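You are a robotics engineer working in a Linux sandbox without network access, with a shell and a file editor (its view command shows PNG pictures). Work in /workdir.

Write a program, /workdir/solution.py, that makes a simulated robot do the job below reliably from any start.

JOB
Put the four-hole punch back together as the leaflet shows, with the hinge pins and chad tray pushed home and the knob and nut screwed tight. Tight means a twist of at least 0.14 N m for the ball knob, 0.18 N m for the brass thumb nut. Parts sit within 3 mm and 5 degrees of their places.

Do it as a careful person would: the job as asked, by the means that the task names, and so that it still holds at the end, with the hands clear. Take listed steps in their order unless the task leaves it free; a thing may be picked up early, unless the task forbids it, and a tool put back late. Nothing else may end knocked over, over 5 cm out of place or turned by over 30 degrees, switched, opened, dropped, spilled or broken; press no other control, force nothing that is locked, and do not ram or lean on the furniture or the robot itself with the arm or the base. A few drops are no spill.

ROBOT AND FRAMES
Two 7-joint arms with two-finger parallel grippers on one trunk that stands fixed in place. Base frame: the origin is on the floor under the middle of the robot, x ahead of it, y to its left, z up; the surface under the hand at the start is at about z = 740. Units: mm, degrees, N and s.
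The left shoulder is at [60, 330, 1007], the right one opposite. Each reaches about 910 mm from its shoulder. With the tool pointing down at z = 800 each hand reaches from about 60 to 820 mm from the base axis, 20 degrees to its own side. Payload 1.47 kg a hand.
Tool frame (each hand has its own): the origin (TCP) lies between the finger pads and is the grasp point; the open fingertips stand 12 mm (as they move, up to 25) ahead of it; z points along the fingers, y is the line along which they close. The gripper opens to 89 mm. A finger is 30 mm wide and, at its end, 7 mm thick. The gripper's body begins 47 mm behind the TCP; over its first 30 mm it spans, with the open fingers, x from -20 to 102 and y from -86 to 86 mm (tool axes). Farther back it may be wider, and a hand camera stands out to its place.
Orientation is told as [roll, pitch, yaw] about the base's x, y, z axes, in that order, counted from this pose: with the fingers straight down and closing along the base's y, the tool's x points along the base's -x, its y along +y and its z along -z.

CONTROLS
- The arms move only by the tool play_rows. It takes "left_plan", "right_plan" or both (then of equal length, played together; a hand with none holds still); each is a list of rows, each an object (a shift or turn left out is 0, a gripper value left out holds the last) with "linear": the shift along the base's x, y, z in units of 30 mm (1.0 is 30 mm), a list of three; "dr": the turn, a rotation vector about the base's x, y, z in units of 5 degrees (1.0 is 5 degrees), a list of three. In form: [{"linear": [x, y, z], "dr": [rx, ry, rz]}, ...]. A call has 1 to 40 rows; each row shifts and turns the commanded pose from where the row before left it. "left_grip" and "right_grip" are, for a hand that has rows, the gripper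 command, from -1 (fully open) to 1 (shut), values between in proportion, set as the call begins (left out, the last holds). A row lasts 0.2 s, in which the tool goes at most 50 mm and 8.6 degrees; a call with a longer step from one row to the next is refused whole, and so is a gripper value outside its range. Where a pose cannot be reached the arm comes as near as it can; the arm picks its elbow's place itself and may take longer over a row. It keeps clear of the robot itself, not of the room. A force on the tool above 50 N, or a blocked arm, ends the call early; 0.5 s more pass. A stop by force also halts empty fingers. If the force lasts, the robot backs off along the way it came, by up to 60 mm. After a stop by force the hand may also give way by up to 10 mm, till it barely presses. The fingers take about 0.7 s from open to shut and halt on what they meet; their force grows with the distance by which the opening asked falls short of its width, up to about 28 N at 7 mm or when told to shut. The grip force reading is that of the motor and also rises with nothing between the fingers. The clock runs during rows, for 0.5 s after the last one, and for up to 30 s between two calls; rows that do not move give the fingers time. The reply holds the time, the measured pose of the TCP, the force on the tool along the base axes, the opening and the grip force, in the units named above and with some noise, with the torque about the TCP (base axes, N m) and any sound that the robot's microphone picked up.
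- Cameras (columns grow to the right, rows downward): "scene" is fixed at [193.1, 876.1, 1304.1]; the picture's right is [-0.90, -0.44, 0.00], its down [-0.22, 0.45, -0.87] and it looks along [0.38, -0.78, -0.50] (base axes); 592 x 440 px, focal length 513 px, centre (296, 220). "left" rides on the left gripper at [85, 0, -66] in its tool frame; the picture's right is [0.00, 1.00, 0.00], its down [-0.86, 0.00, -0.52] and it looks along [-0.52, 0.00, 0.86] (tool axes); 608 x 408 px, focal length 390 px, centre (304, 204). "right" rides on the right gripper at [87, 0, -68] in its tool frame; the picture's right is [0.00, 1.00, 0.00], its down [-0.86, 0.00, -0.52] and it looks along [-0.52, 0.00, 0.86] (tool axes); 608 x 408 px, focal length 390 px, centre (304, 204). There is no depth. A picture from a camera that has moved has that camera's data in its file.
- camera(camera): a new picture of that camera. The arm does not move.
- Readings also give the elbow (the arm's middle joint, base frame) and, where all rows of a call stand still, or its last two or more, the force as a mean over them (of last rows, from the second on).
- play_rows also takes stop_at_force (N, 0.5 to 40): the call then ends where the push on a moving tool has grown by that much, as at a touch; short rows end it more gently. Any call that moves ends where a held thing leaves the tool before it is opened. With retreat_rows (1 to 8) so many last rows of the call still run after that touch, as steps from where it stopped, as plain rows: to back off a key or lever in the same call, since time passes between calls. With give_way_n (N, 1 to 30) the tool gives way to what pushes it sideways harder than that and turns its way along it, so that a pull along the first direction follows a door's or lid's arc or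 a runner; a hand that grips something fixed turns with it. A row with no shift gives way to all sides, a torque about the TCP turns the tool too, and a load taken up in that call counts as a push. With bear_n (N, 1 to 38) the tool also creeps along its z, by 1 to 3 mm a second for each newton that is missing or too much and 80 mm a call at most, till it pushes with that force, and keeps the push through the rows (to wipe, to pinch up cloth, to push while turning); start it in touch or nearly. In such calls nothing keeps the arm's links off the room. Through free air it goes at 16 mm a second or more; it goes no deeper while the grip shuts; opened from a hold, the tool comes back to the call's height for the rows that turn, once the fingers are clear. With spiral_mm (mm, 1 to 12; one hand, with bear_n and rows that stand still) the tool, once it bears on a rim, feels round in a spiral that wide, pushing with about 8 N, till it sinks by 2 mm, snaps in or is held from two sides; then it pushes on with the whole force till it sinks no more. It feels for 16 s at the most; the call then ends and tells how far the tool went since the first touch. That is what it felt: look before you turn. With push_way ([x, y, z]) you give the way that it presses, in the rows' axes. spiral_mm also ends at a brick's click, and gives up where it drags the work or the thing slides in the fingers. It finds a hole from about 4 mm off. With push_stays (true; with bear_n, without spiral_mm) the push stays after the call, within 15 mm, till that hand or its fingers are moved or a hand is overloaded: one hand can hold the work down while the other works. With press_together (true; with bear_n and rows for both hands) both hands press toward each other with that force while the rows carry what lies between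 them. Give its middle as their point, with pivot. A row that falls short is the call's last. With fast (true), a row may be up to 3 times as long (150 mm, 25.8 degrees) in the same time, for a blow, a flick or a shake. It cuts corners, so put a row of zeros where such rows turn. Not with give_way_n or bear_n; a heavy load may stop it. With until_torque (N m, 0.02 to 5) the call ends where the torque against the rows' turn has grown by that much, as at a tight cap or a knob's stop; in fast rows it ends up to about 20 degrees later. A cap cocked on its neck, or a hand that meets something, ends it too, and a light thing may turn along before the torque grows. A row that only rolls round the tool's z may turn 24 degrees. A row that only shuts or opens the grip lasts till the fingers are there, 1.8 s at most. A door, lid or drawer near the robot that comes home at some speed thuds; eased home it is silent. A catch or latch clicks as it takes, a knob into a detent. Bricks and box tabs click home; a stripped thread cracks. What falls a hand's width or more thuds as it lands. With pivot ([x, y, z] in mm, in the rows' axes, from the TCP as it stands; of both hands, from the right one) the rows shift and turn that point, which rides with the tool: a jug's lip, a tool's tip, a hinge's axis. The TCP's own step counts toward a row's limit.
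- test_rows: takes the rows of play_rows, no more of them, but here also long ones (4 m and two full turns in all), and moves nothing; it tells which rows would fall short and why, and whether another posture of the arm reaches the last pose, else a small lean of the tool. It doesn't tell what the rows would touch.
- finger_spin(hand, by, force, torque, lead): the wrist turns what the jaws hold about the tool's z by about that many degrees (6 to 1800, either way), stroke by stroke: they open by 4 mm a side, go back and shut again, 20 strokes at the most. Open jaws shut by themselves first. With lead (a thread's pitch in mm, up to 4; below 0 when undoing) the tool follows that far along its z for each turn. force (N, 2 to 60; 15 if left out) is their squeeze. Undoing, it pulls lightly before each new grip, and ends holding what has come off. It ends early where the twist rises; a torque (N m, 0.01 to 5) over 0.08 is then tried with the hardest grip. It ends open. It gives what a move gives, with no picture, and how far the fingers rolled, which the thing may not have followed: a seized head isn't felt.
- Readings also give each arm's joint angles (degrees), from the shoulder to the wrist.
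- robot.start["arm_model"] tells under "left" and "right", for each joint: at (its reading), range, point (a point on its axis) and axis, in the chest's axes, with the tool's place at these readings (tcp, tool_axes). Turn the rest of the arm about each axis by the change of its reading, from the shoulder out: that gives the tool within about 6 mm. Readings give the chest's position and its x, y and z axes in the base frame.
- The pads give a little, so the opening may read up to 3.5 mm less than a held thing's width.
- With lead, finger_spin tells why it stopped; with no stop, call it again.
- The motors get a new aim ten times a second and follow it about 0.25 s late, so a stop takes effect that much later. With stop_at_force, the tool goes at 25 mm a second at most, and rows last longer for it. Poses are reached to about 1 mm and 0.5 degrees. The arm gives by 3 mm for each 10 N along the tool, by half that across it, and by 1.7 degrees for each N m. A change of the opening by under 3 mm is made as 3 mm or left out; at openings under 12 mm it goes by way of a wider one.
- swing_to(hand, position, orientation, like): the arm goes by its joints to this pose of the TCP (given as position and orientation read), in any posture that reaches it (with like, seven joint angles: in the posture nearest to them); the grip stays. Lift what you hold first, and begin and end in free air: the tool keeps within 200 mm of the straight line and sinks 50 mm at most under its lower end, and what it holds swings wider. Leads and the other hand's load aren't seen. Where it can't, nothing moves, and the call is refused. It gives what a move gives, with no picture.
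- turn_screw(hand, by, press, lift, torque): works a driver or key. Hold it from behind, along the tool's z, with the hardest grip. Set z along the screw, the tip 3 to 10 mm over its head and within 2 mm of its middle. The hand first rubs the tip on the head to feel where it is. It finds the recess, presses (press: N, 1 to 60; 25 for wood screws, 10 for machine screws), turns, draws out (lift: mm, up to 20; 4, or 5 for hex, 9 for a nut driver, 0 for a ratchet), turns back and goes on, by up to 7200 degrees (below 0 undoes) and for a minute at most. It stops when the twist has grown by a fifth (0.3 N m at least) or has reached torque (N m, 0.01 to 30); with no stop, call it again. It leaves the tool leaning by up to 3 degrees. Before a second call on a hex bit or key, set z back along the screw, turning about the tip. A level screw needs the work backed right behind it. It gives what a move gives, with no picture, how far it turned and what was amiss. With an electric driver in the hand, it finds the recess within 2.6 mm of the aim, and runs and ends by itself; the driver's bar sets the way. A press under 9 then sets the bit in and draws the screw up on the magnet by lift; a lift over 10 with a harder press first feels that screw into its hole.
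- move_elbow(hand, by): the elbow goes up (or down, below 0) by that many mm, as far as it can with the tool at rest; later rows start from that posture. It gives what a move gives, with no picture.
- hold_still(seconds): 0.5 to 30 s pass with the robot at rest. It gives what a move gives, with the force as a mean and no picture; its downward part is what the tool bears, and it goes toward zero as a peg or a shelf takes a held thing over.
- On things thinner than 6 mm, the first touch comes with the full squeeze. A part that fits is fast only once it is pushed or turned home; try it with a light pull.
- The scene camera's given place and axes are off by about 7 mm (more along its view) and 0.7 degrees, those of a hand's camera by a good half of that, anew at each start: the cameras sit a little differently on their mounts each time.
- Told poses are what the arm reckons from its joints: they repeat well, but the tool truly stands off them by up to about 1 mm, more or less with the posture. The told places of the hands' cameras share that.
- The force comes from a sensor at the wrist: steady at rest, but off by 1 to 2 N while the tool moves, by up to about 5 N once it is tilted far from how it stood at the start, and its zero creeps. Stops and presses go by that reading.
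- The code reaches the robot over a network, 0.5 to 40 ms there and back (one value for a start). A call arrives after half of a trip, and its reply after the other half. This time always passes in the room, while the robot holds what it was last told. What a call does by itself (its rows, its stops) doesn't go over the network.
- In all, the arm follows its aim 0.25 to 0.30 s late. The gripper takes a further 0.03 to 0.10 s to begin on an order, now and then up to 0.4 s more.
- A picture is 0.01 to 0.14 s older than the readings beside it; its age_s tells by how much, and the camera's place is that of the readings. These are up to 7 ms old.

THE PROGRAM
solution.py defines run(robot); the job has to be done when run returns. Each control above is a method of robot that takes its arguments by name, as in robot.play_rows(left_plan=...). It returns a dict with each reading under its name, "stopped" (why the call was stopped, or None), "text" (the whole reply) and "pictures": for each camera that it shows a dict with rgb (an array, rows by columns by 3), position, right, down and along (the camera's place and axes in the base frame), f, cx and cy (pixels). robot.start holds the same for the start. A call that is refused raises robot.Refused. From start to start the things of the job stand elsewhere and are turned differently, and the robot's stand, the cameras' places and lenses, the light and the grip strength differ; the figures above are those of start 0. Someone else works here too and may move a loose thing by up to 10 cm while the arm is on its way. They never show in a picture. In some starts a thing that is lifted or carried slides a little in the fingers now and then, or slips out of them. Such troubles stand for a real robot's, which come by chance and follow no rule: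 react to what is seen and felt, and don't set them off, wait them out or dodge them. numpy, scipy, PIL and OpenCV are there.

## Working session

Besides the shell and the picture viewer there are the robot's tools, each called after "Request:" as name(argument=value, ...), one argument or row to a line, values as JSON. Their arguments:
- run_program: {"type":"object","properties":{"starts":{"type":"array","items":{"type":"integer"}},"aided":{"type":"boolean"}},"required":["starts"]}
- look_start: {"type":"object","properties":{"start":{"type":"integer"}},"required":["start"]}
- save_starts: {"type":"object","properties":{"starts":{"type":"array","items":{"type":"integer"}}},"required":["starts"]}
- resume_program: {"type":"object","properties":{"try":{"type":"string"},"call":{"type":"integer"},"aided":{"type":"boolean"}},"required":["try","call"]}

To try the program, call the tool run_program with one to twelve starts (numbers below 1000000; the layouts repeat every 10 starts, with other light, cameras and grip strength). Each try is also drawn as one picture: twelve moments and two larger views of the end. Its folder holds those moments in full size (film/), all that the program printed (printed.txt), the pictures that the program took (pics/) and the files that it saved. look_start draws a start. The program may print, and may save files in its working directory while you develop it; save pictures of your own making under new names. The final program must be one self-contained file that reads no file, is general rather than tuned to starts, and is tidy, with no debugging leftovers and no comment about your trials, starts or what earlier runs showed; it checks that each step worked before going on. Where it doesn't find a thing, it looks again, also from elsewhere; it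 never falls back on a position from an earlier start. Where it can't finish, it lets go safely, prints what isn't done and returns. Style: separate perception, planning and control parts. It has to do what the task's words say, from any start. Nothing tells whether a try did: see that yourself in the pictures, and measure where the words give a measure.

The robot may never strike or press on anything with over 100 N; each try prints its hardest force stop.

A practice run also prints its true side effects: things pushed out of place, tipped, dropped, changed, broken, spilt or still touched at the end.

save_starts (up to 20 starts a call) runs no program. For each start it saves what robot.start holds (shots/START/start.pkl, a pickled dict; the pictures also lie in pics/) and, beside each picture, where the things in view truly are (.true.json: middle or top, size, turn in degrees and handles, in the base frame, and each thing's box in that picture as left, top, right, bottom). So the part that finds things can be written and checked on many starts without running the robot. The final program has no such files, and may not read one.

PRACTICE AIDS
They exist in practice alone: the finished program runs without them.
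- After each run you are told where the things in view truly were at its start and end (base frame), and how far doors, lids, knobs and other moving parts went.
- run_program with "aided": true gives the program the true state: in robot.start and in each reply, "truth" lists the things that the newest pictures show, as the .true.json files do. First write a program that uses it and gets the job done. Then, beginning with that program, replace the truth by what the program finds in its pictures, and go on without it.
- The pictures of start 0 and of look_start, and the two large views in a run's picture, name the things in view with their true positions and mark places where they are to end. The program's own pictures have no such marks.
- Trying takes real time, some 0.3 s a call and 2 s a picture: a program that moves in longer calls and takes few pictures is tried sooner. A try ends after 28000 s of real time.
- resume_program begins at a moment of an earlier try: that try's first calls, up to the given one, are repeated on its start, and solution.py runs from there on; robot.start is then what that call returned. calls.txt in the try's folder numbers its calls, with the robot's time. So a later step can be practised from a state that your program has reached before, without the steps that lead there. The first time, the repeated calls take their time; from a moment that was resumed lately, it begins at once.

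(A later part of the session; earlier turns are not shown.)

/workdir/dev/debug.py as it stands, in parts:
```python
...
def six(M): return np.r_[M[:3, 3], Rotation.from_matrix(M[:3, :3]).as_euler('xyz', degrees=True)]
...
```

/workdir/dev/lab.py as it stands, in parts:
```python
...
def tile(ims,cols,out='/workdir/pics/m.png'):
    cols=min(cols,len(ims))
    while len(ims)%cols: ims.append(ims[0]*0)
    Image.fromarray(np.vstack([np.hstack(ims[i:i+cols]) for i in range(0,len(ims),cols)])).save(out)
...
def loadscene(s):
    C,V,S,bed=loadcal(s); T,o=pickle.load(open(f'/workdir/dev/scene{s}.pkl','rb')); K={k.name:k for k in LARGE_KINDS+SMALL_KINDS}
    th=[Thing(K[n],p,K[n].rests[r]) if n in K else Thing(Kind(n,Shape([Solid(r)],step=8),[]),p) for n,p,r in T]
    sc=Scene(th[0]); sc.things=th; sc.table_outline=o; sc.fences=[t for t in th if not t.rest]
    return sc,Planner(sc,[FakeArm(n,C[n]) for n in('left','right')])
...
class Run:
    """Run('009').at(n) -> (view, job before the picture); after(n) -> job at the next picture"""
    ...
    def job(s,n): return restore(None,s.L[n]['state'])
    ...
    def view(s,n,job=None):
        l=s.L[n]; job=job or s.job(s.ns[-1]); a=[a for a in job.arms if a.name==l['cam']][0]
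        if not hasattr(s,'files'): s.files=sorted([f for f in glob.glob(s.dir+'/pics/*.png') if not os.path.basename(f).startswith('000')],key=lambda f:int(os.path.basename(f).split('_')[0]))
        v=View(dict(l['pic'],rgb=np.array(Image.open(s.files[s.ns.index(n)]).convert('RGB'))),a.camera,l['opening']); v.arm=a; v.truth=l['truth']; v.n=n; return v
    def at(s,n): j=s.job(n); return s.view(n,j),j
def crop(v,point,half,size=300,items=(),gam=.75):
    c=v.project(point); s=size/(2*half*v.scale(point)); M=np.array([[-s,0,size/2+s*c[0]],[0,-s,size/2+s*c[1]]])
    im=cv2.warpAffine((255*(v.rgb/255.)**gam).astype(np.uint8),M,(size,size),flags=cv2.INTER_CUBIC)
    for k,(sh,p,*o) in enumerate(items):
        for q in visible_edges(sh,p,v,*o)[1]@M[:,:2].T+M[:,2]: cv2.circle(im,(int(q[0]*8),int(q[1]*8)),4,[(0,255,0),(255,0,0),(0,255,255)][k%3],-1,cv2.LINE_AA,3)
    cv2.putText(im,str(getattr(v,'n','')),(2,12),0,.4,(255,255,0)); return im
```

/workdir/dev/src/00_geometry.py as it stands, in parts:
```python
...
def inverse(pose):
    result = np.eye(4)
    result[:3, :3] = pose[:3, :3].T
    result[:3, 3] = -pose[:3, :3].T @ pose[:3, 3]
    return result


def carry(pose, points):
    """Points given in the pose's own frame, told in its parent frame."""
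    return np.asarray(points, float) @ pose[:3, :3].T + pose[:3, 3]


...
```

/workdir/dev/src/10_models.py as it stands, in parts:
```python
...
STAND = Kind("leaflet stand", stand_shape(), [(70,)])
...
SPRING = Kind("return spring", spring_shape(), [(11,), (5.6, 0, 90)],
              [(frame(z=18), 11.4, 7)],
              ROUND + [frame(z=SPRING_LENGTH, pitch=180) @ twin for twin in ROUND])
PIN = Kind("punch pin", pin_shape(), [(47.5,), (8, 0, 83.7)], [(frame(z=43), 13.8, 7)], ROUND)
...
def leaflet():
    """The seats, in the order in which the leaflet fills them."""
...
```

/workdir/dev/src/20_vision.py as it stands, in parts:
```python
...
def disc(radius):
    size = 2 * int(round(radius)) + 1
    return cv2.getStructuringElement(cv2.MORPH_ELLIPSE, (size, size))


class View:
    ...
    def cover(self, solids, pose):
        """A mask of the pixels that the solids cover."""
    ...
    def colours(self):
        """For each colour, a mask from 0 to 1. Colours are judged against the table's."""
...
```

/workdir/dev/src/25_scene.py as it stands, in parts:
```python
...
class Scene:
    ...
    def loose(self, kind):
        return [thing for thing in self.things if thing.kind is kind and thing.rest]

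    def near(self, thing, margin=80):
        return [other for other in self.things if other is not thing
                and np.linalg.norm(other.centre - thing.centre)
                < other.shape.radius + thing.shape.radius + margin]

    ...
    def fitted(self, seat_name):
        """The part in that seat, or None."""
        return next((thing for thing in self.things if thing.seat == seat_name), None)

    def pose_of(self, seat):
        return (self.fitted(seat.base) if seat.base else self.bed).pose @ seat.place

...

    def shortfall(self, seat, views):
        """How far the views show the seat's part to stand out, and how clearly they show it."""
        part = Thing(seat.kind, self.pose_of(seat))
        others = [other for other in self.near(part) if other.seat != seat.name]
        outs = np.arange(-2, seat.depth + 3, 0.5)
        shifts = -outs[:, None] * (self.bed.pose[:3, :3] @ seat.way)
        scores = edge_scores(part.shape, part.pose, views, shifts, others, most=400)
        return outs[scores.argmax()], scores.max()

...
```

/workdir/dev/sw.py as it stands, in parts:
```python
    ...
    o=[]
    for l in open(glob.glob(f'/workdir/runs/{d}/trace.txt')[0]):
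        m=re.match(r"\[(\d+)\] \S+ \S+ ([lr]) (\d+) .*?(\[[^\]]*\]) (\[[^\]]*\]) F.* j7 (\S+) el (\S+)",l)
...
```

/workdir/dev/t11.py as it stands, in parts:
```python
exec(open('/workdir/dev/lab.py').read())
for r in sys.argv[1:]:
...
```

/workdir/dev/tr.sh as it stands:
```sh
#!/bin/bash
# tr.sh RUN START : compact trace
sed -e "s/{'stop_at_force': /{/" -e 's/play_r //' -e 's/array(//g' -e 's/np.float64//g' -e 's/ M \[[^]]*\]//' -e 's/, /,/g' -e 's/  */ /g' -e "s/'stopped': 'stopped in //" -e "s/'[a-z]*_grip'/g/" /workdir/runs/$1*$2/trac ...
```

Request:
run_program(
  starts=[60,62,63,66,67],
  aided=true,
)

```text
start 60: the program ran to its end; ended at 706 s after 358 calls; force stops 0; side effects: none; picture: runs/025_start60/film.png
truly, at the start (base frame, mm): punch bed middle [619.0, 12.0, 783.0], turned -91.0 degrees; punch head middle [495.0, -112.0, 744.0], turned -136.0 degrees; return spring middle [655.0, 514.0, 742.0], turned 33.0 degrees; punch pin middle [853.0, 255.0, 755.0], turned -107.0 degrees; punch head middle [538.0, -408.0, 744.0], turned 96.0 degrees; return spring middle [612.0, 383.0, 742.0], turned 24.0 degrees; punch pin middle [760.0, 410.0, 755.0], turned 25.0 degrees; punch head middle [572.0, -241.0, 744.0], turned -97.0 degrees; return spring middle [427.0, 99.0, 742.0], turned -95.0 degrees; punch pin middle [611.0, 327.0, 755.0], turned 36.0 degrees; punch head middle [684.0, -309.0, 744.0], turned 123.0 degrees; return spring middle [714.0, 364.0, 742.0], turned 38.0 degrees; punch pin middle [705.0, 485.0, 755.0], turned 6.0 degrees; punch lever plate middle [456.0, 292.0, 742.0], turned -91.0 degrees; hinge pin middle [419.0, 51.0, 738.0], turned -37.0 degrees; hinge pin middle [359.0, -25.0, 738.0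], turned -8.0 degrees
truly, at the end (base frame, mm): punch bed middle [619.0, 12.0, 783.0], turned -91.0 degrees; punch head middle [632.0, 132.0, 770.0], turned -92.0 degrees; punch pin middle [611.0, -108.0, 786.0], turned -59.0 degrees; punch head middle [628.0, -108.0, 770.0], turned -90.0 degrees; punch pin middle [615.0, 53.0, 786.0], turned -6.0 degrees; punch head middle [631.0, 52.0, 770.0], turned -91.0 degrees; punch pin middle [613.0, -28.0, 786.0], turned 4.0 degrees; punch head middle [629.0, -28.0, 770.0], turned -90.0 degrees; return spring middle [616.0, 133.0, 789.0], turned 172.0 degrees; punch pin middle [616.0, 132.0, 786.0], turned -27.0 degrees; punch lever plate middle [456.0, 292.0, 742.0], turned -91.0 degrees; hinge pin middle [419.0, 51.0, 738.0], turned -37.0 degrees; hinge pin middle [359.0, -25.0, 738.0], turned -8.0 degrees; paper stop middle [524.0, 100.0, 738.0], turned -168.0 degrees; chad tray middle [396.0, -237.0, 742.0], turned -96.0 degrees; ball knob middle [490.0, -32.0, 751.0], turned -112.0 degrees
Trouble: the punch head is not where it was.
 at call 59
Trouble: the left arm stopped in row 26 (left hand): the held thing left the tool; the commanded pose is now the measured one.
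 at call 144
Trouble: the punch pin 4 is not in its seat.
 at call 294
Trouble: the punch pin is not where it was.
 at call 327
Trouble: no hand can bring the punch pin there.
 at call 334
Trouble: no hand can bring the punch pin there.
 at call 340
Trouble: the punch pin is not where it was.
 at call 349
Trouble: the left hand has no clear way.
ain and again")
<run_path>.Lost: the same step failed again and again

start 62: the program ran to its end; ended at 992 s after 543 calls; force stops 0; side effects: none; picture: runs/025_start62/film.png
truly, at the start (base frame, mm): punch bed middle [529.0, 160.0, 789.0], turned -83.0 degrees; punch head middle [586.0, -202.0, 749.0], turned 126.0 degrees; return spring middle [622.0, 672.0, 747.0], turned 100.0 degrees; punch pin middle [428.0, 574.0, 760.0], turned 115.0 degrees; punch head middle [654.0, -163.0, 749.0], turned -7.0 degrees; return spring middle [597.0, 624.0, 747.0], turned -116.0 degrees; punch pin middle [444.0, 659.0, 760.0], turned -29.0 degrees; punch head middle [575.0, -84.0, 749.0], turned -163.0 degrees; return spring middle [439.0, 536.0, 747.0], turned 177.0 degrees; punch pin middle [655.0, 426.0, 760.0], turned -9.0 degrees; punch head middle [512.0, -245.0, 749.0], turned 124.0 degrees; return spring middle [459.0, 479.0, 747.0], turned 64.0 degrees; punch pin middle [308.0, 624.0, 760.0], turned -174.0 degrees; punch lever plate middle [316.0, 404.0, 748.0], turned -74.0 degrees; hinge pin middle [334.0, 130.0, 744.0], turned 8.0 degrees; hinge pin middle [426.0, 109.0, 744.0], turned -28.0 degrees
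truly, at the end (base frame, mm): punch bed middle [529.0, 160.0, 789.0], turned -83.0 degrees; punch head middle [544.0, 121.0, 775.0], turned -82.0 degrees; return spring middle [509.0, 279.0, 794.0], turned 61.0 degrees; punch head middle [535.0, 201.0, 775.0], turned -84.0 degrees; return spring middle [518.0, 200.0, 794.0], turned -154.0 degrees; punch pin middle [509.0, 279.0, 791.0], turned -82.0 degrees; punch head middle [525.0, 281.0, 775.0], turned -83.0 degrees; punch head middle [554.0, 42.0, 775.0], turned -84.0 degrees; punch pin middle [518.0, 199.0, 791.0], turned 132.0 degrees; punch lever plate middle [506.0, 158.0, 826.0], turned -83.0 degrees; hinge pin middle [547.0, 314.0, 829.0], turned 16.0 degrees; paper stop middle [480.0, 316.0, 769.0], turned -83.0 degrees; chad tray middle [493.0, 156.0, 752.0], turned -83.0 degrees; ball knob middle [456.0, 152.0, 838.0], turned 64.0 degrees; brass thumb nut middle [479.0, 316.0, 784.0], turned -156.0 degrees; pin block middle [516.0, 483.0, 749.0], turned -84.0 degrees
Trouble: the paper stop does not go in.
 at call 393
tray 0.5121355265627162

start 63: the program ran to its end; ended at 1042 s after 621 calls; force stops 0; side effects: none; picture: runs/025_start63/film.png
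truly, at the start (base frame, mm): punch bed middle [555.0, 28.0, 789.0], turned -91.0 degrees; punch head middle [454.0, -278.0, 749.0], turned 134.0 degrees; return spring middle [521.0, 514.0, 747.0], turned -148.0 degrees; punch pin middle [681.0, 476.0, 760.0], turned -63.0 degrees; punch head middle [658.0, -275.0, 749.0], turned -32.0 degrees; return spring middle [494.0, 345.0, 747.0], turned -86.0 degrees; punch pin middle [464.0, 308.0, 760.0], turned 49.0 degrees; punch head middle [367.0, -1.0, 749.0], turned 162.0 degrees; return spring middle [704.0, 351.0, 747.0], turned 89.0 degrees; punch pin middle [729.0, 432.0, 760.0], turned 12.0 degrees; punch head middle [554.0, -382.0, 749.0], turned -58.0 degrees; return spring middle [552.0, 372.0, 747.0], turned -26.0 degrees; punch pin middle [497.0, 402.0, 760.0], turned 119.0 degrees; punch lever plate middle [343.0, 324.0, 748.0], turned -81.0 degrees; hinge pin middle [392.0, 79.0, 744.0], turned 7.0 degrees; hinge pin middle [339.0, 132.0, 744.0], turned 8.0 degrees
truly, at the end (base frame, mm): punch bed middle [555.0, 28.0, 789.0], turned -91.0 degrees; punch head middle [565.0, -12.0, 775.0], turned -91.0 degrees; return spring middle [551.0, 148.0, 794.0], turned 167.0 degrees; punch pin middle [550.0, 68.0, 791.0], turned -50.0 degrees; punch head middle [566.0, 68.0, 775.0], turned -89.0 degrees; punch pin middle [547.0, -92.0, 791.0], turned 18.0 degrees; punch head middle [567.0, 148.0, 775.0], turned -90.0 degrees; punch pin middle [495.0, 272.0, 742.0], turned -66.0 degrees; punch head middle [564.0, -92.0, 775.0], turned -91.0 degrees; return spring middle [549.0, 67.0, 794.0], turned -49.0 degrees; punch lever plate middle [345.0, 324.0, 748.0], turned -80.0 degrees; hinge pin middle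 [392.0, 79.0, 744.0], turned 7.0 degrees; hinge pin middle [339.0, 132.0, 744.0], turned 8.0 degrees; paper stop middle [449.0, 109.0, 743.0], turned -42.0 degrees; chad tray middle [349.0, -245.0, 747.0], turned -92.0 degrees; ball knob middle [454.0, 36.0, 756.0], turned -96.0 degrees
Trouble: the punch pin 2 is not in its seat.
 at call 220
Trouble: the punch pin 2 does not go in.
 at call 268
Trouble: the punch pin 2 does not go in.
 at call 329
Trouble: the punch pin 2 does not go in.
 at call 395
Trouble: the punch pin 2 does not go in.
 at call 455
me} is to be seen")
<run_path>.Lost: no loose punch pin is to be seen

start 66: the program ran to its end; ended at 267 s after 122 calls; force stops 0; side effects: big punch head3 is still touched; picture: runs/025_start66/film.png
truly, at the start (base frame, mm): punch bed middle [549.0, 173.0, 783.0], turned -86.0 degrees; punch head middle [443.0, 56.0, 743.0], turned -109.0 degrees; return spring middle [524.0, 587.0, 741.0], turned -92.0 degrees; punch pin middle [440.0, 259.0, 754.0], turned 108.0 degrees; punch head middle [531.0, -136.0, 743.0], turned 109.0 degrees; return spring middle [637.0, 428.0, 741.0], turned 22.0 degrees; punch pin middle [485.0, 411.0, 754.0], turned 75.0 degrees; punch head middle [582.0, -205.0, 743.0], turned 91.0 degrees; return spring middle [469.0, 489.0, 741.0], turned 112.0 degrees; punch pin middle [562.0, 596.0, 754.0], turned -3.0 degrees; punch head middle [753.0, -115.0, 743.0], turned 19.0 degrees; return spring middle [428.0, 118.0, 741.0], turned -160.0 degrees; punch pin middle [387.0, 144.0, 754.0], turned -63.0 degrees; punch lever plate middle [358.0, 422.0, 742.0], turned -85.0 degrees; hinge pin middle [324.0, 219.0, 738.0], turned -26.0 degrees; hinge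 pin middle [336.0, 94.0, 738.0], turned -3.0 degrees
truly, at the end (base frame, mm): punch bed middle [549.0, 173.0, 783.0], turned -86.0 degrees; punch head middle [556.0, 213.0, 769.0], turned -85.0 degrees; return spring middle [524.0, 587.0, 741.0], turned -92.0 degrees; punch pin middle [440.0, 259.0, 754.0], turned 108.0 degrees; punch head middle [562.0, 134.0, 769.0], turned -86.0 degrees; return spring middle [637.0, 428.0, 741.0], turned 22.0 degrees; punch pin middle [485.0, 411.0, 754.0], turned 75.0 degrees; punch head middle [569.0, 54.0, 769.0], turned -86.0 degrees; return spring middle [469.0, 489.0, 741.0], turned 112.0 degrees; punch pin middle [562.0, 596.0, 754.0], turned -3.0 degrees; punch head middle [394.0, 280.0, 832.0], turned -85.0 degrees; return spring middle [428.0, 118.0, 741.0], turned -160.0 degrees; punch pin middle [387.0, 144.0, 754.0], turned -63.0 degrees; punch lever plate middle [358.0, 422.0, 742.0], turned -85.0 degrees; hinge pin middle [324.0, 219.0, 738.0], turned -26.0 degrees; hinge pin middle [336.0, 94.0, 738.0], turned -3.0 degrees
Trouble: the right arm fell short of its aim.
 at call 117
Trouble: the right arm fell short of its aim.
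 at call 118
Trouble: the right arm fell short of its aim.
 at call 119
Trouble: the right arm fell short of its aim.
 at call 120
Trouble: the right arm fell short of its aim.
 at call 121
Trouble: the right arm fell short of its aim.
ain and again")
<run_path>.Lost: the same step failed again and again

start 67: the program ran to its end; ended at 693 s after 300 calls; force stops 0; side effects: big punch leaflet is still touched; picture: runs/025_start67/film.png
truly, at the start (base frame, mm): punch bed middle [551.0, -154.0, 800.0], turned -91.0 degrees; punch head middle [260.0, -312.0, 760.0], turned -176.0 degrees; return spring middle [619.0, 276.0, 758.0], turned -102.0 degrees; punch pin middle [520.0, 202.0, 771.0], turned 61.0 degrees; punch head middle [535.0, -599.0, 760.0], turned -29.0 degrees; return spring middle [720.0, 73.0, 758.0], turned -48.0 degrees; punch pin middle [431.0, -115.0, 771.0], turned -128.0 degrees; punch head middle [572.0, -412.0, 760.0], turned -92.0 degrees; return spring middle [639.0, 77.0, 758.0], turned 162.0 degrees; punch pin middle [463.0, -48.0, 771.0], turned -109.0 degrees; punch head middle [455.0, -482.0, 760.0], turned 69.0 degrees; return spring middle [700.0, 214.0, 758.0], turned 79.0 degrees; punch pin middle [537.0, 342.0, 771.0], turned 58.0 degrees; punch lever plate middle [350.0, 102.0, 759.0], turned -91.0 degrees; hinge pin middle [355.0, -196.0, 755.0], turned -15.0 degrees; hinge pin middle [277.0, -145.0, 755.0], turned 6.0 degrees
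truly, at the end (base frame, mm): punch bed middle [551.0, -154.0, 800.0], turned -91.0 degrees; punch head middle [564.0, -35.0, 786.0], turned -91.0 degrees; return spring middle [549.0, -34.0, 805.0], turned -133.0 degrees; punch pin middle [544.0, -194.0, 802.0], turned 32.0 degrees; punch head middle [560.0, -275.0, 786.0], turned -91.0 degrees; punch pin middle [438.0, -184.0, 753.0], turned 28.0 degrees; punch head middle [563.0, -114.0, 786.0], turned -91.0 degrees; return spring middle [545.0, -195.0, 805.0], turned -124.0 degrees; punch pin middle [543.0, -274.0, 802.0], turned -141.0 degrees; punch head middle [561.0, -195.0, 786.0], turned -91.0 degrees; return spring middle [547.0, -114.0, 805.0], turned 62.0 degrees; punch pin middle [547.0, -114.0, 802.0], turned -19.0 degrees; punch lever plate middle [350.0, 102.0, 759.0], turned -91.0 degrees; hinge pin middle [355.0, -196.0, 755.0], turned -15.0 degrees; hinge pin middle [277.0, -145.0, 755.0], turned 6.0 degrees; paper stop middle [419.0, -204.0, 754.0], turned 94.0 degrees
Trouble: the right arm stopped in row 19 (right hand): the held thing left the tool; the commanded pose is now the measured one.
 at call 49
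Trouble: the right arm stopped in row 7 (right hand): the held thing left the tool; the commanded pose is now the measured one.
 at call 212
Trouble: no hand can bring the punch pin there.
 at call 266
Trouble: the punch pin is not where it was.
 at call 276
Trouble: the right hand has no clear way.
 at call 282
Trouble: the right hand has no clear way.
 at call 288
Trouble: the right hand has no clear way.
 at call 294
Trouble: the right hand has no clear way.
ain and again")
<run_path>.Lost: the same step failed again and again
```

```bash
cd /workdir/dev; for s in 60 62 63 67; do ./tr.sh 025 $s | grep shortf | sed -e 's/shortfall //' -e 's/punch //' -e 's/return //' | grep -v head | tr '\n' ' '; echo; done; ./tr.sh 025 66 | sed -n '/^\[11[5-9]\]/p' | grep -v "TROU\|===" | cut -c1-330 | head -5;  ./tr.sh 025 66 | grep pick | tail -1; ./tr.sh 025 62 | sed -n '/===== chad/,$p' | grep -v "{g:" | cut -c1-125 | sed -e 's/ j7.*el [0-9.]*//'
```

```text
[135] spring 1 [0.5 0.6] [166] spring 2 [1. 0.43] [182] spring 3 [1.5 0.51] [222] spring 4 [-1. 0.17] [224] spring 4 [-0.5 0.48] [242] pin 1 [0. 0.33] [258] pin 2 [0. 0.34] [274] pin 3 [0. 0.54] [290] pin 4 [0.5 0.25] [292] pin 4 [-0.5 0.23] [294] pin 4 [-1. 0.25] 
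[130] spring 1 [1.5 0.61] [146] spring 2 [1. 0.32] [162] spring 3 [0. 0.57] [178] spring 4 [0.5 0.65] [196] pin 1 [0.5 0.33] [212] pin 2 [0.5 0.5] [228] pin 3 [0. 0.49] [244] pin 4 [0. 0.47] [262] lever plate [-1. 0.57] [278] right hinge pin [1. 0.59] [296] left hinge pin [0.5 0.52] [316] ball knob [3.5 0.66] [355] ball knob [-1.5 0.4] [422] paper stop [1. 0.7] [438] thumb nut [6.5 0.56] [509] thumb nut [0.5 0.41] 
[136] spring 1 [0. 0.54] [152] spring 2 [1. 0.6] [168] spring 3 [0.5 0.41] [184] spring 4 [1. 0.64] [200] pin 1 [0.5 0.49] [216] pin 2 [2.5 0.14] [218] pin 2 [1.5 0.19] [220] pin 2 [-2. 0.14] [511] pin 2 [-1. 0.38] [548] pin 3 [0. 0.35] 
[153] spring 1 [-0.5 0.4] [171] spring 2 [-0.5 0.54] [187] spring 3 [0.5 0.59] [203] spring 4 [0. 0.57] [234] pin 1 [0.5 0.57] [250] pin 2 [-1. 0.47] [266] pin 3 [0.5 0.51] 
[115] held [-0.09 -0.1 -0.19] [ 0.04 -0.09 -0.03] 0.58
[116] 259.9 move_e r 0 {'hand': 'right','by': 246.32} [373.7,277.5,831.1] [0.0,60.0,-175.4] F [1.0,0.7,-0.4] w 24.1 25.9 j7 126.5 el 1165.2 
[117] 260.8 r 11 [373.6,278.6,847.0] [0.2,60.0,-175.2] F [1.4,1.2,-0.5] w 24.1 25.1 j7 125.0 el 1171.9 {'right hand out of reach,approached as far as the arm can': 'row 1 (row 1: the arm would meet the other arm; short by 17.0 mm and 0.0 degrees)'}
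[118] 262.0 r 3 [373.2,278.1,848.2] [0.1,60.0,-175.2] F [1.7,1.3,-0.5] w 24.1 26.1 j7 125.0 el 1173.0 {'right hand out of reach,approached as far as the arm can': 'row 1 (row 1: the arm would meet the other arm; short by 7.0 mm and 0.0 degrees)'}
[119] 263.2 r 3 [373.2,278.0,848.0] [0.2,60.0,-175.2] F [1.6,1.3,-0.5] w 24.1 25.6 j7 125.0 el 1173.0 {'right hand out of reach,approached as far as the arm can': 'row 1 (row 1: the arm would meet the other arm; short by 8.0 mm and 0.0 degrees)'}
[103] pick punch head [ 520. -180. 742.26] right 24.6 [ -0. 60. -45.] [ 0. 60. -175.55] [-24.86 0. 19.27]
[509] ===== chad tray
[509] pick chad tray [ 391.43 -187.11 746.53] right 2.3 [ 0. 0. -178.71] [0. 0. 6.79] [-22. 0. 30.87]
[511] 930.3 l 12 [328.9,480.9,1050.0] [-0.2,-0.2,60.4] F [0.8,-0.8,0.2] w 31.7 0.1 
[512] 934.2 r 17 [359.0,-188.4,887.8] [-0.1,-0.4,-178.6] F [0.5,-0.6,1.0] w 27.5 0.1 
[513] confirms chad tray [ 0.54 -0.26 0. 0. 0. -0.01] 0.77 True
[514] 936.0 r 4 [432.4,-186.2,796.5] [-0.1,0.0,-178.6] F [0.6,-0.5,0.9] w 27.5 0.2 
[515] 937.8 r 6 {5} [433.1,-185.9,767.1] [0.0,0.0,-178.6] F [0.5,-0.5,0.9] w 27.5 0.1 
[517] 940.0 r 3 [432.9,-186.5,792.2] [0.0,0.1,-178.6] F [0.4,-0.5,-0.1] w 12.1 27.9 
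[518] 947.9 r 34 [336.0,137.4,796.9] [0.2,-0.1,6.6] F [0.4,-0.4,0.1] w 12.1 27.9 
[519] held [-0.04 0.11 -0.35] [-0.05 -0.11 0.03] 0.58
[520] 949.0 r 2 [337.3,137.4,787.0] [-0.1,0.3,6.6] F [0.6,-0.6,0.2] w 12.1 28.2 
[521] 951.7 r 13 {4} [337.0,137.9,767.0] [-0.1,0.2,6.6] F [0.4,-0.3,0.9] w 12.1 27.9 {row 11 (right hand):
[523] 954.0 r 4 [336.9,137.8,797.0] [-0.1,0.2,6.8] F [0.6,-0.5,0.8] w 20.0 0.0 
[523] pick chad tray [379.62 142.9 746.42] right 4.8 [ 0. -10. 6.79] [ 0. -10. 6.79] [-19.5 0. 36.6]
[525] 957.7 r 6 [388.1,145.0,888.9] [0.1,-10.0,6.8] F [0.1,-0.5,0.7] w 27.3 0.0 
[526] confirms chad tray [-0.54 -0.03 0. 0. 0. -0.31] 0.72 True
[527] 959.4 r 4 [333.0,137.5,798.4] [0.0,-9.9,6.4] F [0.2,-0.4,0.9] w 27.3 0.2 
[528] 961.2 r 6 {5} [333.4,137.4,768.5] [0.0,-9.9,6.4] F [0.0,-0.6,0.9] w 27.3 0.0 
[529] refit [ 0.31 -0.82 -0.29 0. 0. -0.02] 0.65
[530] 963.1 r 2 [334.0,136.3,774.5] [0.0,-9.8,6.9] F [0.0,-0.5,0.0] w 12.1 27.3 
[530] insert [389.62 138.62 774.9 ] [-0. -9.9 9.77]
[531] 964.3 r 3 [376.4,136.5,774.7] [-0.1,-9.8,9.5] F [0.2,-0.5,-0.1] w 12.1 28.1 
[532] 966.8 r 10 {3} [389.9,138.9,774.7] [-0.3,-9.9,10.0] F [0.0,-0.2,-0.2] w 12.1 27.7 
[532] insert [402.52 140.21 774.85] [-0. -9.9 9.77]
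[533] 967.8 r 2 [390.4,139.3,774.4] [-0.4,-9.9,10.0] F [0.1,-0.6,-0.2] w 12.1 27.3 
[534] 970.1 r 9 {3} [402.5,140.0,774.7] [0.0,-10.1,9.9] F [0.0,-0.8,-0.2] w 12.1 27.8 
[534] insert [412.78 146.07 774.81] [-0. -9.9 6.77]
[535] 971.1 r 2 [401.4,144.1,774.5] [-0.1,-10.0,6.8] F [0.1,-0.5,0.2] w 12.1 27.9 
[536] 973.3 r 8 {3} [412.5,145.8,775.1] [-0.1,-10.0,6.8] F [0.0,-0.5,0.1] w 12.1 27.8 
[538] 975.6 r 4 [382.9,142.8,774.6] [0.0,-10.0,6.8] F [0.1,-0.5,0.7] w 20.0 0.1 
[538] ===== finish chad tray
[539] 978.3 r 10 [376.6,141.9,766.7] [0.0,-33.9,6.8] F [-1.0,-0.5,0.3] w 20.0 0.0 
[541] 985.8 r 37 {14} [424.3,146.8,766.4] [0.1,-33.7,7.0] F [-2.2,-0.8,0.9] w 0.0 21.8 {row 30 (right hand
[542] 987.5 r 6 [377.9,140.3,767.1] [0.1,-33.7,7.0] F [-0.8,-0.4,0.3] w 0.0 20.3 
[543] 991.9 r 19 [329.6,-482.2,1050.6] [-0.1,0.0,-60.0] F [0.1,-0.6,1.0] w 0.0 21.2 
[543] ===== end
```

```bash
cd /workdir/dev; cat > t12.py <<'E'
exec(open('/workdir/dev/lab.py').read())
import re
S={s.name:s for s in leaflet()}; ims=[]
def yel(sc,seat,v):
    p=sc.pose_of(seat); sp=sc.fitted(seat.name.replace(PIN.name,SPRING.name))
    m=cv2.erode(v.cover(PIN.shape.solids[1:],p)&v.cover(sp.shape.solids,sp.pose),disc(2))&v.clear
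    return v.colours['yellow'][m>0].mean() if m.sum() else -1
for r in sys.argv[1:]:
    R=Run(r); o=[]
    for l in open(R.dir+'/trace.txt'):
        m=re.match(r'\[(\d+)\] shortfall (.*) \[(.*)\]',l)
        if m and 'punch pin' in m[2]:
            n=int(m[1]); v,j=R.at(n); sc=j.scene; seat=S[m[2]]; s=float(m[3].split()[1])
            v0=R.view(R.ns[R.ns.index(n)-2],j)
            o.append('%d %.2f y%.2f/%.2f'%(n,s,yel(sc,seat,v),yel(sc,seat,v0)))
            if s<.27: ims.append(crop(v,carry(sc.pose_of(seat),(0,0,36)),22,170,[(PIN.shape,sc.pose_of(seat),sc.near(sc.fitted(seat.name)))]))
    print(r,'; '.join(o))
tile(ims[:6],6)
E
python t12.py 025_start60 025_start63 025_start62 025_start67
```

```text
025_start60 242 0.33 y0.00/0.99; 258 0.34 y0.00/0.93; 274 0.54 y0.00/1.00; 290 0.25 y0.02/0.90; 292 0.23 y0.01/0.99; 294 0.25 y0.01/0.02
025_start63 200 0.49 y0.01/0.98; 216 0.14 y0.14/0.97; 218 0.19 y0.05/1.00; 220 0.14 y0.01/0.14; 511 0.38 y0.00/0.00; 548 0.35 y0.00/0.80
025_start62 196 0.33 y0.00/1.00; 212 0.50 y0.01/0.91; 228 0.49 y0.00/0.91; 244 0.47 y0.00/0.91
025_start67 234 0.57 y0.02/0.92; 250 0.47 y0.00/1.00; 266 0.51 y0.03/0.92
```

View /workdir/pics/m.png

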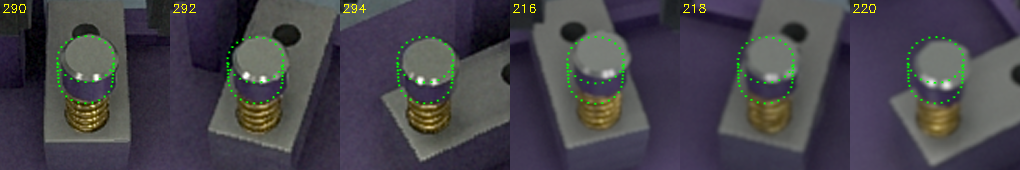

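```bash
cd /workdir/dev; ./tr.sh 025 67 | sed -n '/^\[212\]/p;/^\[218\] up/p;/^\[26[6-9]\]\|^\[27[0-9]\]\|^\[28[0-2]\]/p' | grep -v "TROU\|===" | sed -e 's/update.*plat/upd/' -e 's/ j7 [-0-9.]*//'| cut -c1-215; python mont.py ../runs/025_start67/film/11* -c 1 -s 0.8
```

```text
[212] 387.7 r 12 [505.9,-199.7,945.4] [0.3,0.2,-37.9] F [-0.1,0.6,0.4] w 0.0 17.8 el 1300.0 {row 7 (right hand): the held thing left the tool; the commanded pose is now the measured one','heard': 'thud'}
[218] upd(349,102)0/0.73 rack(588,152)0/0.81 pin(276,-144)0/0.56 pin(355,-196)0/0.52 nut(481,-399)0/0.78 pin(520,202)0/0.48 pin(537,342)0/0.58 knob(366,-90)0/0.77 pin(463,-47)0/0.39 stop(428,-202)0/0.77 spri(405,-20
[266] shortfall punch pin 3 [0.5 0.51]
[267] 587.6 r 8 [551.9,-321.3,977.3] [0.0,5.1,-15.1] F [-0.4,0.5,-0.3] w 20.8 0.1 el 1282.9 
[269] 589.5 r 6 [556.4,-276.5,970.7] [0.1,0.0,-44.9] F [-0.5,0.5,-0.6] w 20.8 0.0 el 1287.0 
[271] 591.0 r 4 [565.4,-245.8,961.9] [0.1,-4.8,-60.0] F [-0.9,0.1,-0.3] w 20.8 0.1 el 1279.0 
[272] upd(349,102)0/0.73 rack(588,152)0/0.81 pin(276,-144)0/0.56 pin(355,-196)0/0.52 nut(481,-399)0/0.78 knob(366,-90)0/0.77 stop(428,-202)0/0.77 spri(405,-203)1/0.36 pin(789,-423)0/0.25
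[272] pick punch pin [ 789.65 -423.34 771.1 ] right 6.9 [ 0. -20. 45.] [ 0. -20. -16.11] [ 3.71 0. 58.33]
[273] 599.3 r 1 {g: 0.51} [565.3,-245.9,961.9] [0.1,-4.8,-60.0] F [-0.9,0.0,-0.2] w 20.8 0.0 el 1279.0 
[274] 608.7 r 40 [773.5,-437.5,923.3] [0.0,-20.0,45.1] F [-0.2,0.4,0.3] w 20.8 0.0 el 1104.2 
[275] 609.6 r 2 [773.4,-437.9,923.8] [-0.1,-20.1,45.0] F [-0.9,0.3,0.0] w 20.8 0.1 el 1104.1 
[276] confirms punch pin [-0.73 -8.05 0. 0. 0. 0. ] -0.01 False
[277] 611.2 move_e r 0 {'hand': 'right','by': 55.28} [773.4,-438.2,924.2] [-0.1,-20.1,45.0] F [-0.7,0.5,-0.2] w 20.8 0.1 el 1155.1 
[278] 613.3 r 8 [695.6,-476.2,961.8] [0.1,-5.1,30.0] F [-0.6,0.2,-0.1] w 20.8 0.0 el 1186.0 
[280] 622.3 r 40 [513.0,-288.7,908.0] [0.0,-29.9,-44.9] F [-2.2,-2.7,0.8] w 20.8 0.0 el 1302.8 
[281] 624.2 r 7 [656.5,-286.3,898.8] [0.2,-29.9,-44.9] F [-7.9,0.1,5.7] w 22.7 0.4 el 1263.1 
```

View /workdir/pics/m.png

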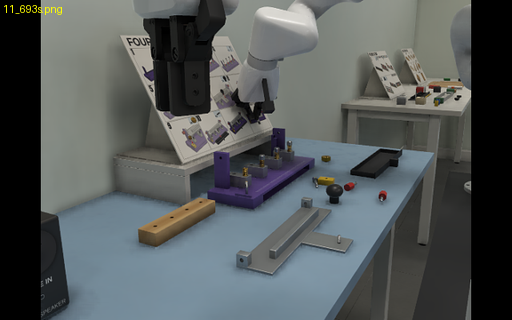

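```bash
cd /workdir/dev; python - <<'E'
exec(open('/workdir/dev/lab.py').read())
for s in range(60,70):
    sc,P=loadscene(s); print(s,six(inverse(sc.bed.pose)@sc.loose(STAND)[0].pose)[[0,1,5]],end='; ')
print()
for r in sorted(glob.glob('/workdir/runs/02[25]_*')):
    R=Run(r.split('/')[-1]); sc=R.job(R.ns[-1]).scene; B=inverse(sc.bed.pose)
    print(r[-11:],[(six(B@t.pose)[[0,1,5]],round(t.score,2)) for t in sc.loose(STAND)],[(carry(B,f.centre)[:2].round(),int(f.shape.radius)) for f in sc.fences])
R=Run('025_start67'); ims=[]
for n in (214,216,218):
    v,j=R.at(n); ims.append(crop(v,np.array([425,-195,750.]),50,220))
tile(ims,3)
E
```

```text
60 [285.71  -2.47 176.71]; 61 [292.46  -3.85 176.46]; 62 [83.93  7.12 -0.38]; 63 [295.82   7.36 178.92]; 64 [ 284.61  -28.13 -179.68]; 65 [87.09  1.72  3.7 ]; 66 [ 96.38 -15.75  -1.1 ]; 67 [284.18 -14.82 178.44]; 68 [ 89.47 -20.81  -0.41]; 69 [293.72   9.94 179.79]; 
022_start60 [(array([285.85,  -2.57, 176.8 ]), 0.52)] [(array([ 47., 753.]), 103), (array([ 94., 642.]), 114)]
022_start66 [(array([96.91, 63.07, -1.15]), 0.56)] [(array([ 57., 700.]), 101), (array([ 12., 216.]), 112)]
022_start68 [(array([ 89.48, -21.02,  -0.35]), 0.67)] [(array([ 26., 712.]), 107), (array([ 74., 621.]), 119)]
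025_start60 [(array([285.66,  -2.15, 176.75]), 0.59)] [(array([ 46., 753.]), 102), (array([ 94., 640.]), 114)]
025_start62 [(array([83.52,  6.59, -0.34]), 0.56)] [(array([ 44., 659.]), 125)]
025_start63 [(array([296.32,  60.08, 178.69]), 0.31)] [(array([ 45., 721.]), 108), (array([ 206., -191.]), 117)]
025_start66 [(array([ 96.28, -15.62,  -1.11]), 0.73)] [(array([ 64., 641.]), 128)]
025_start67 [(array([284.48, -14.53, 178.6 ]), 0.7)] [(array([ 65., 649.]), 126)]
```

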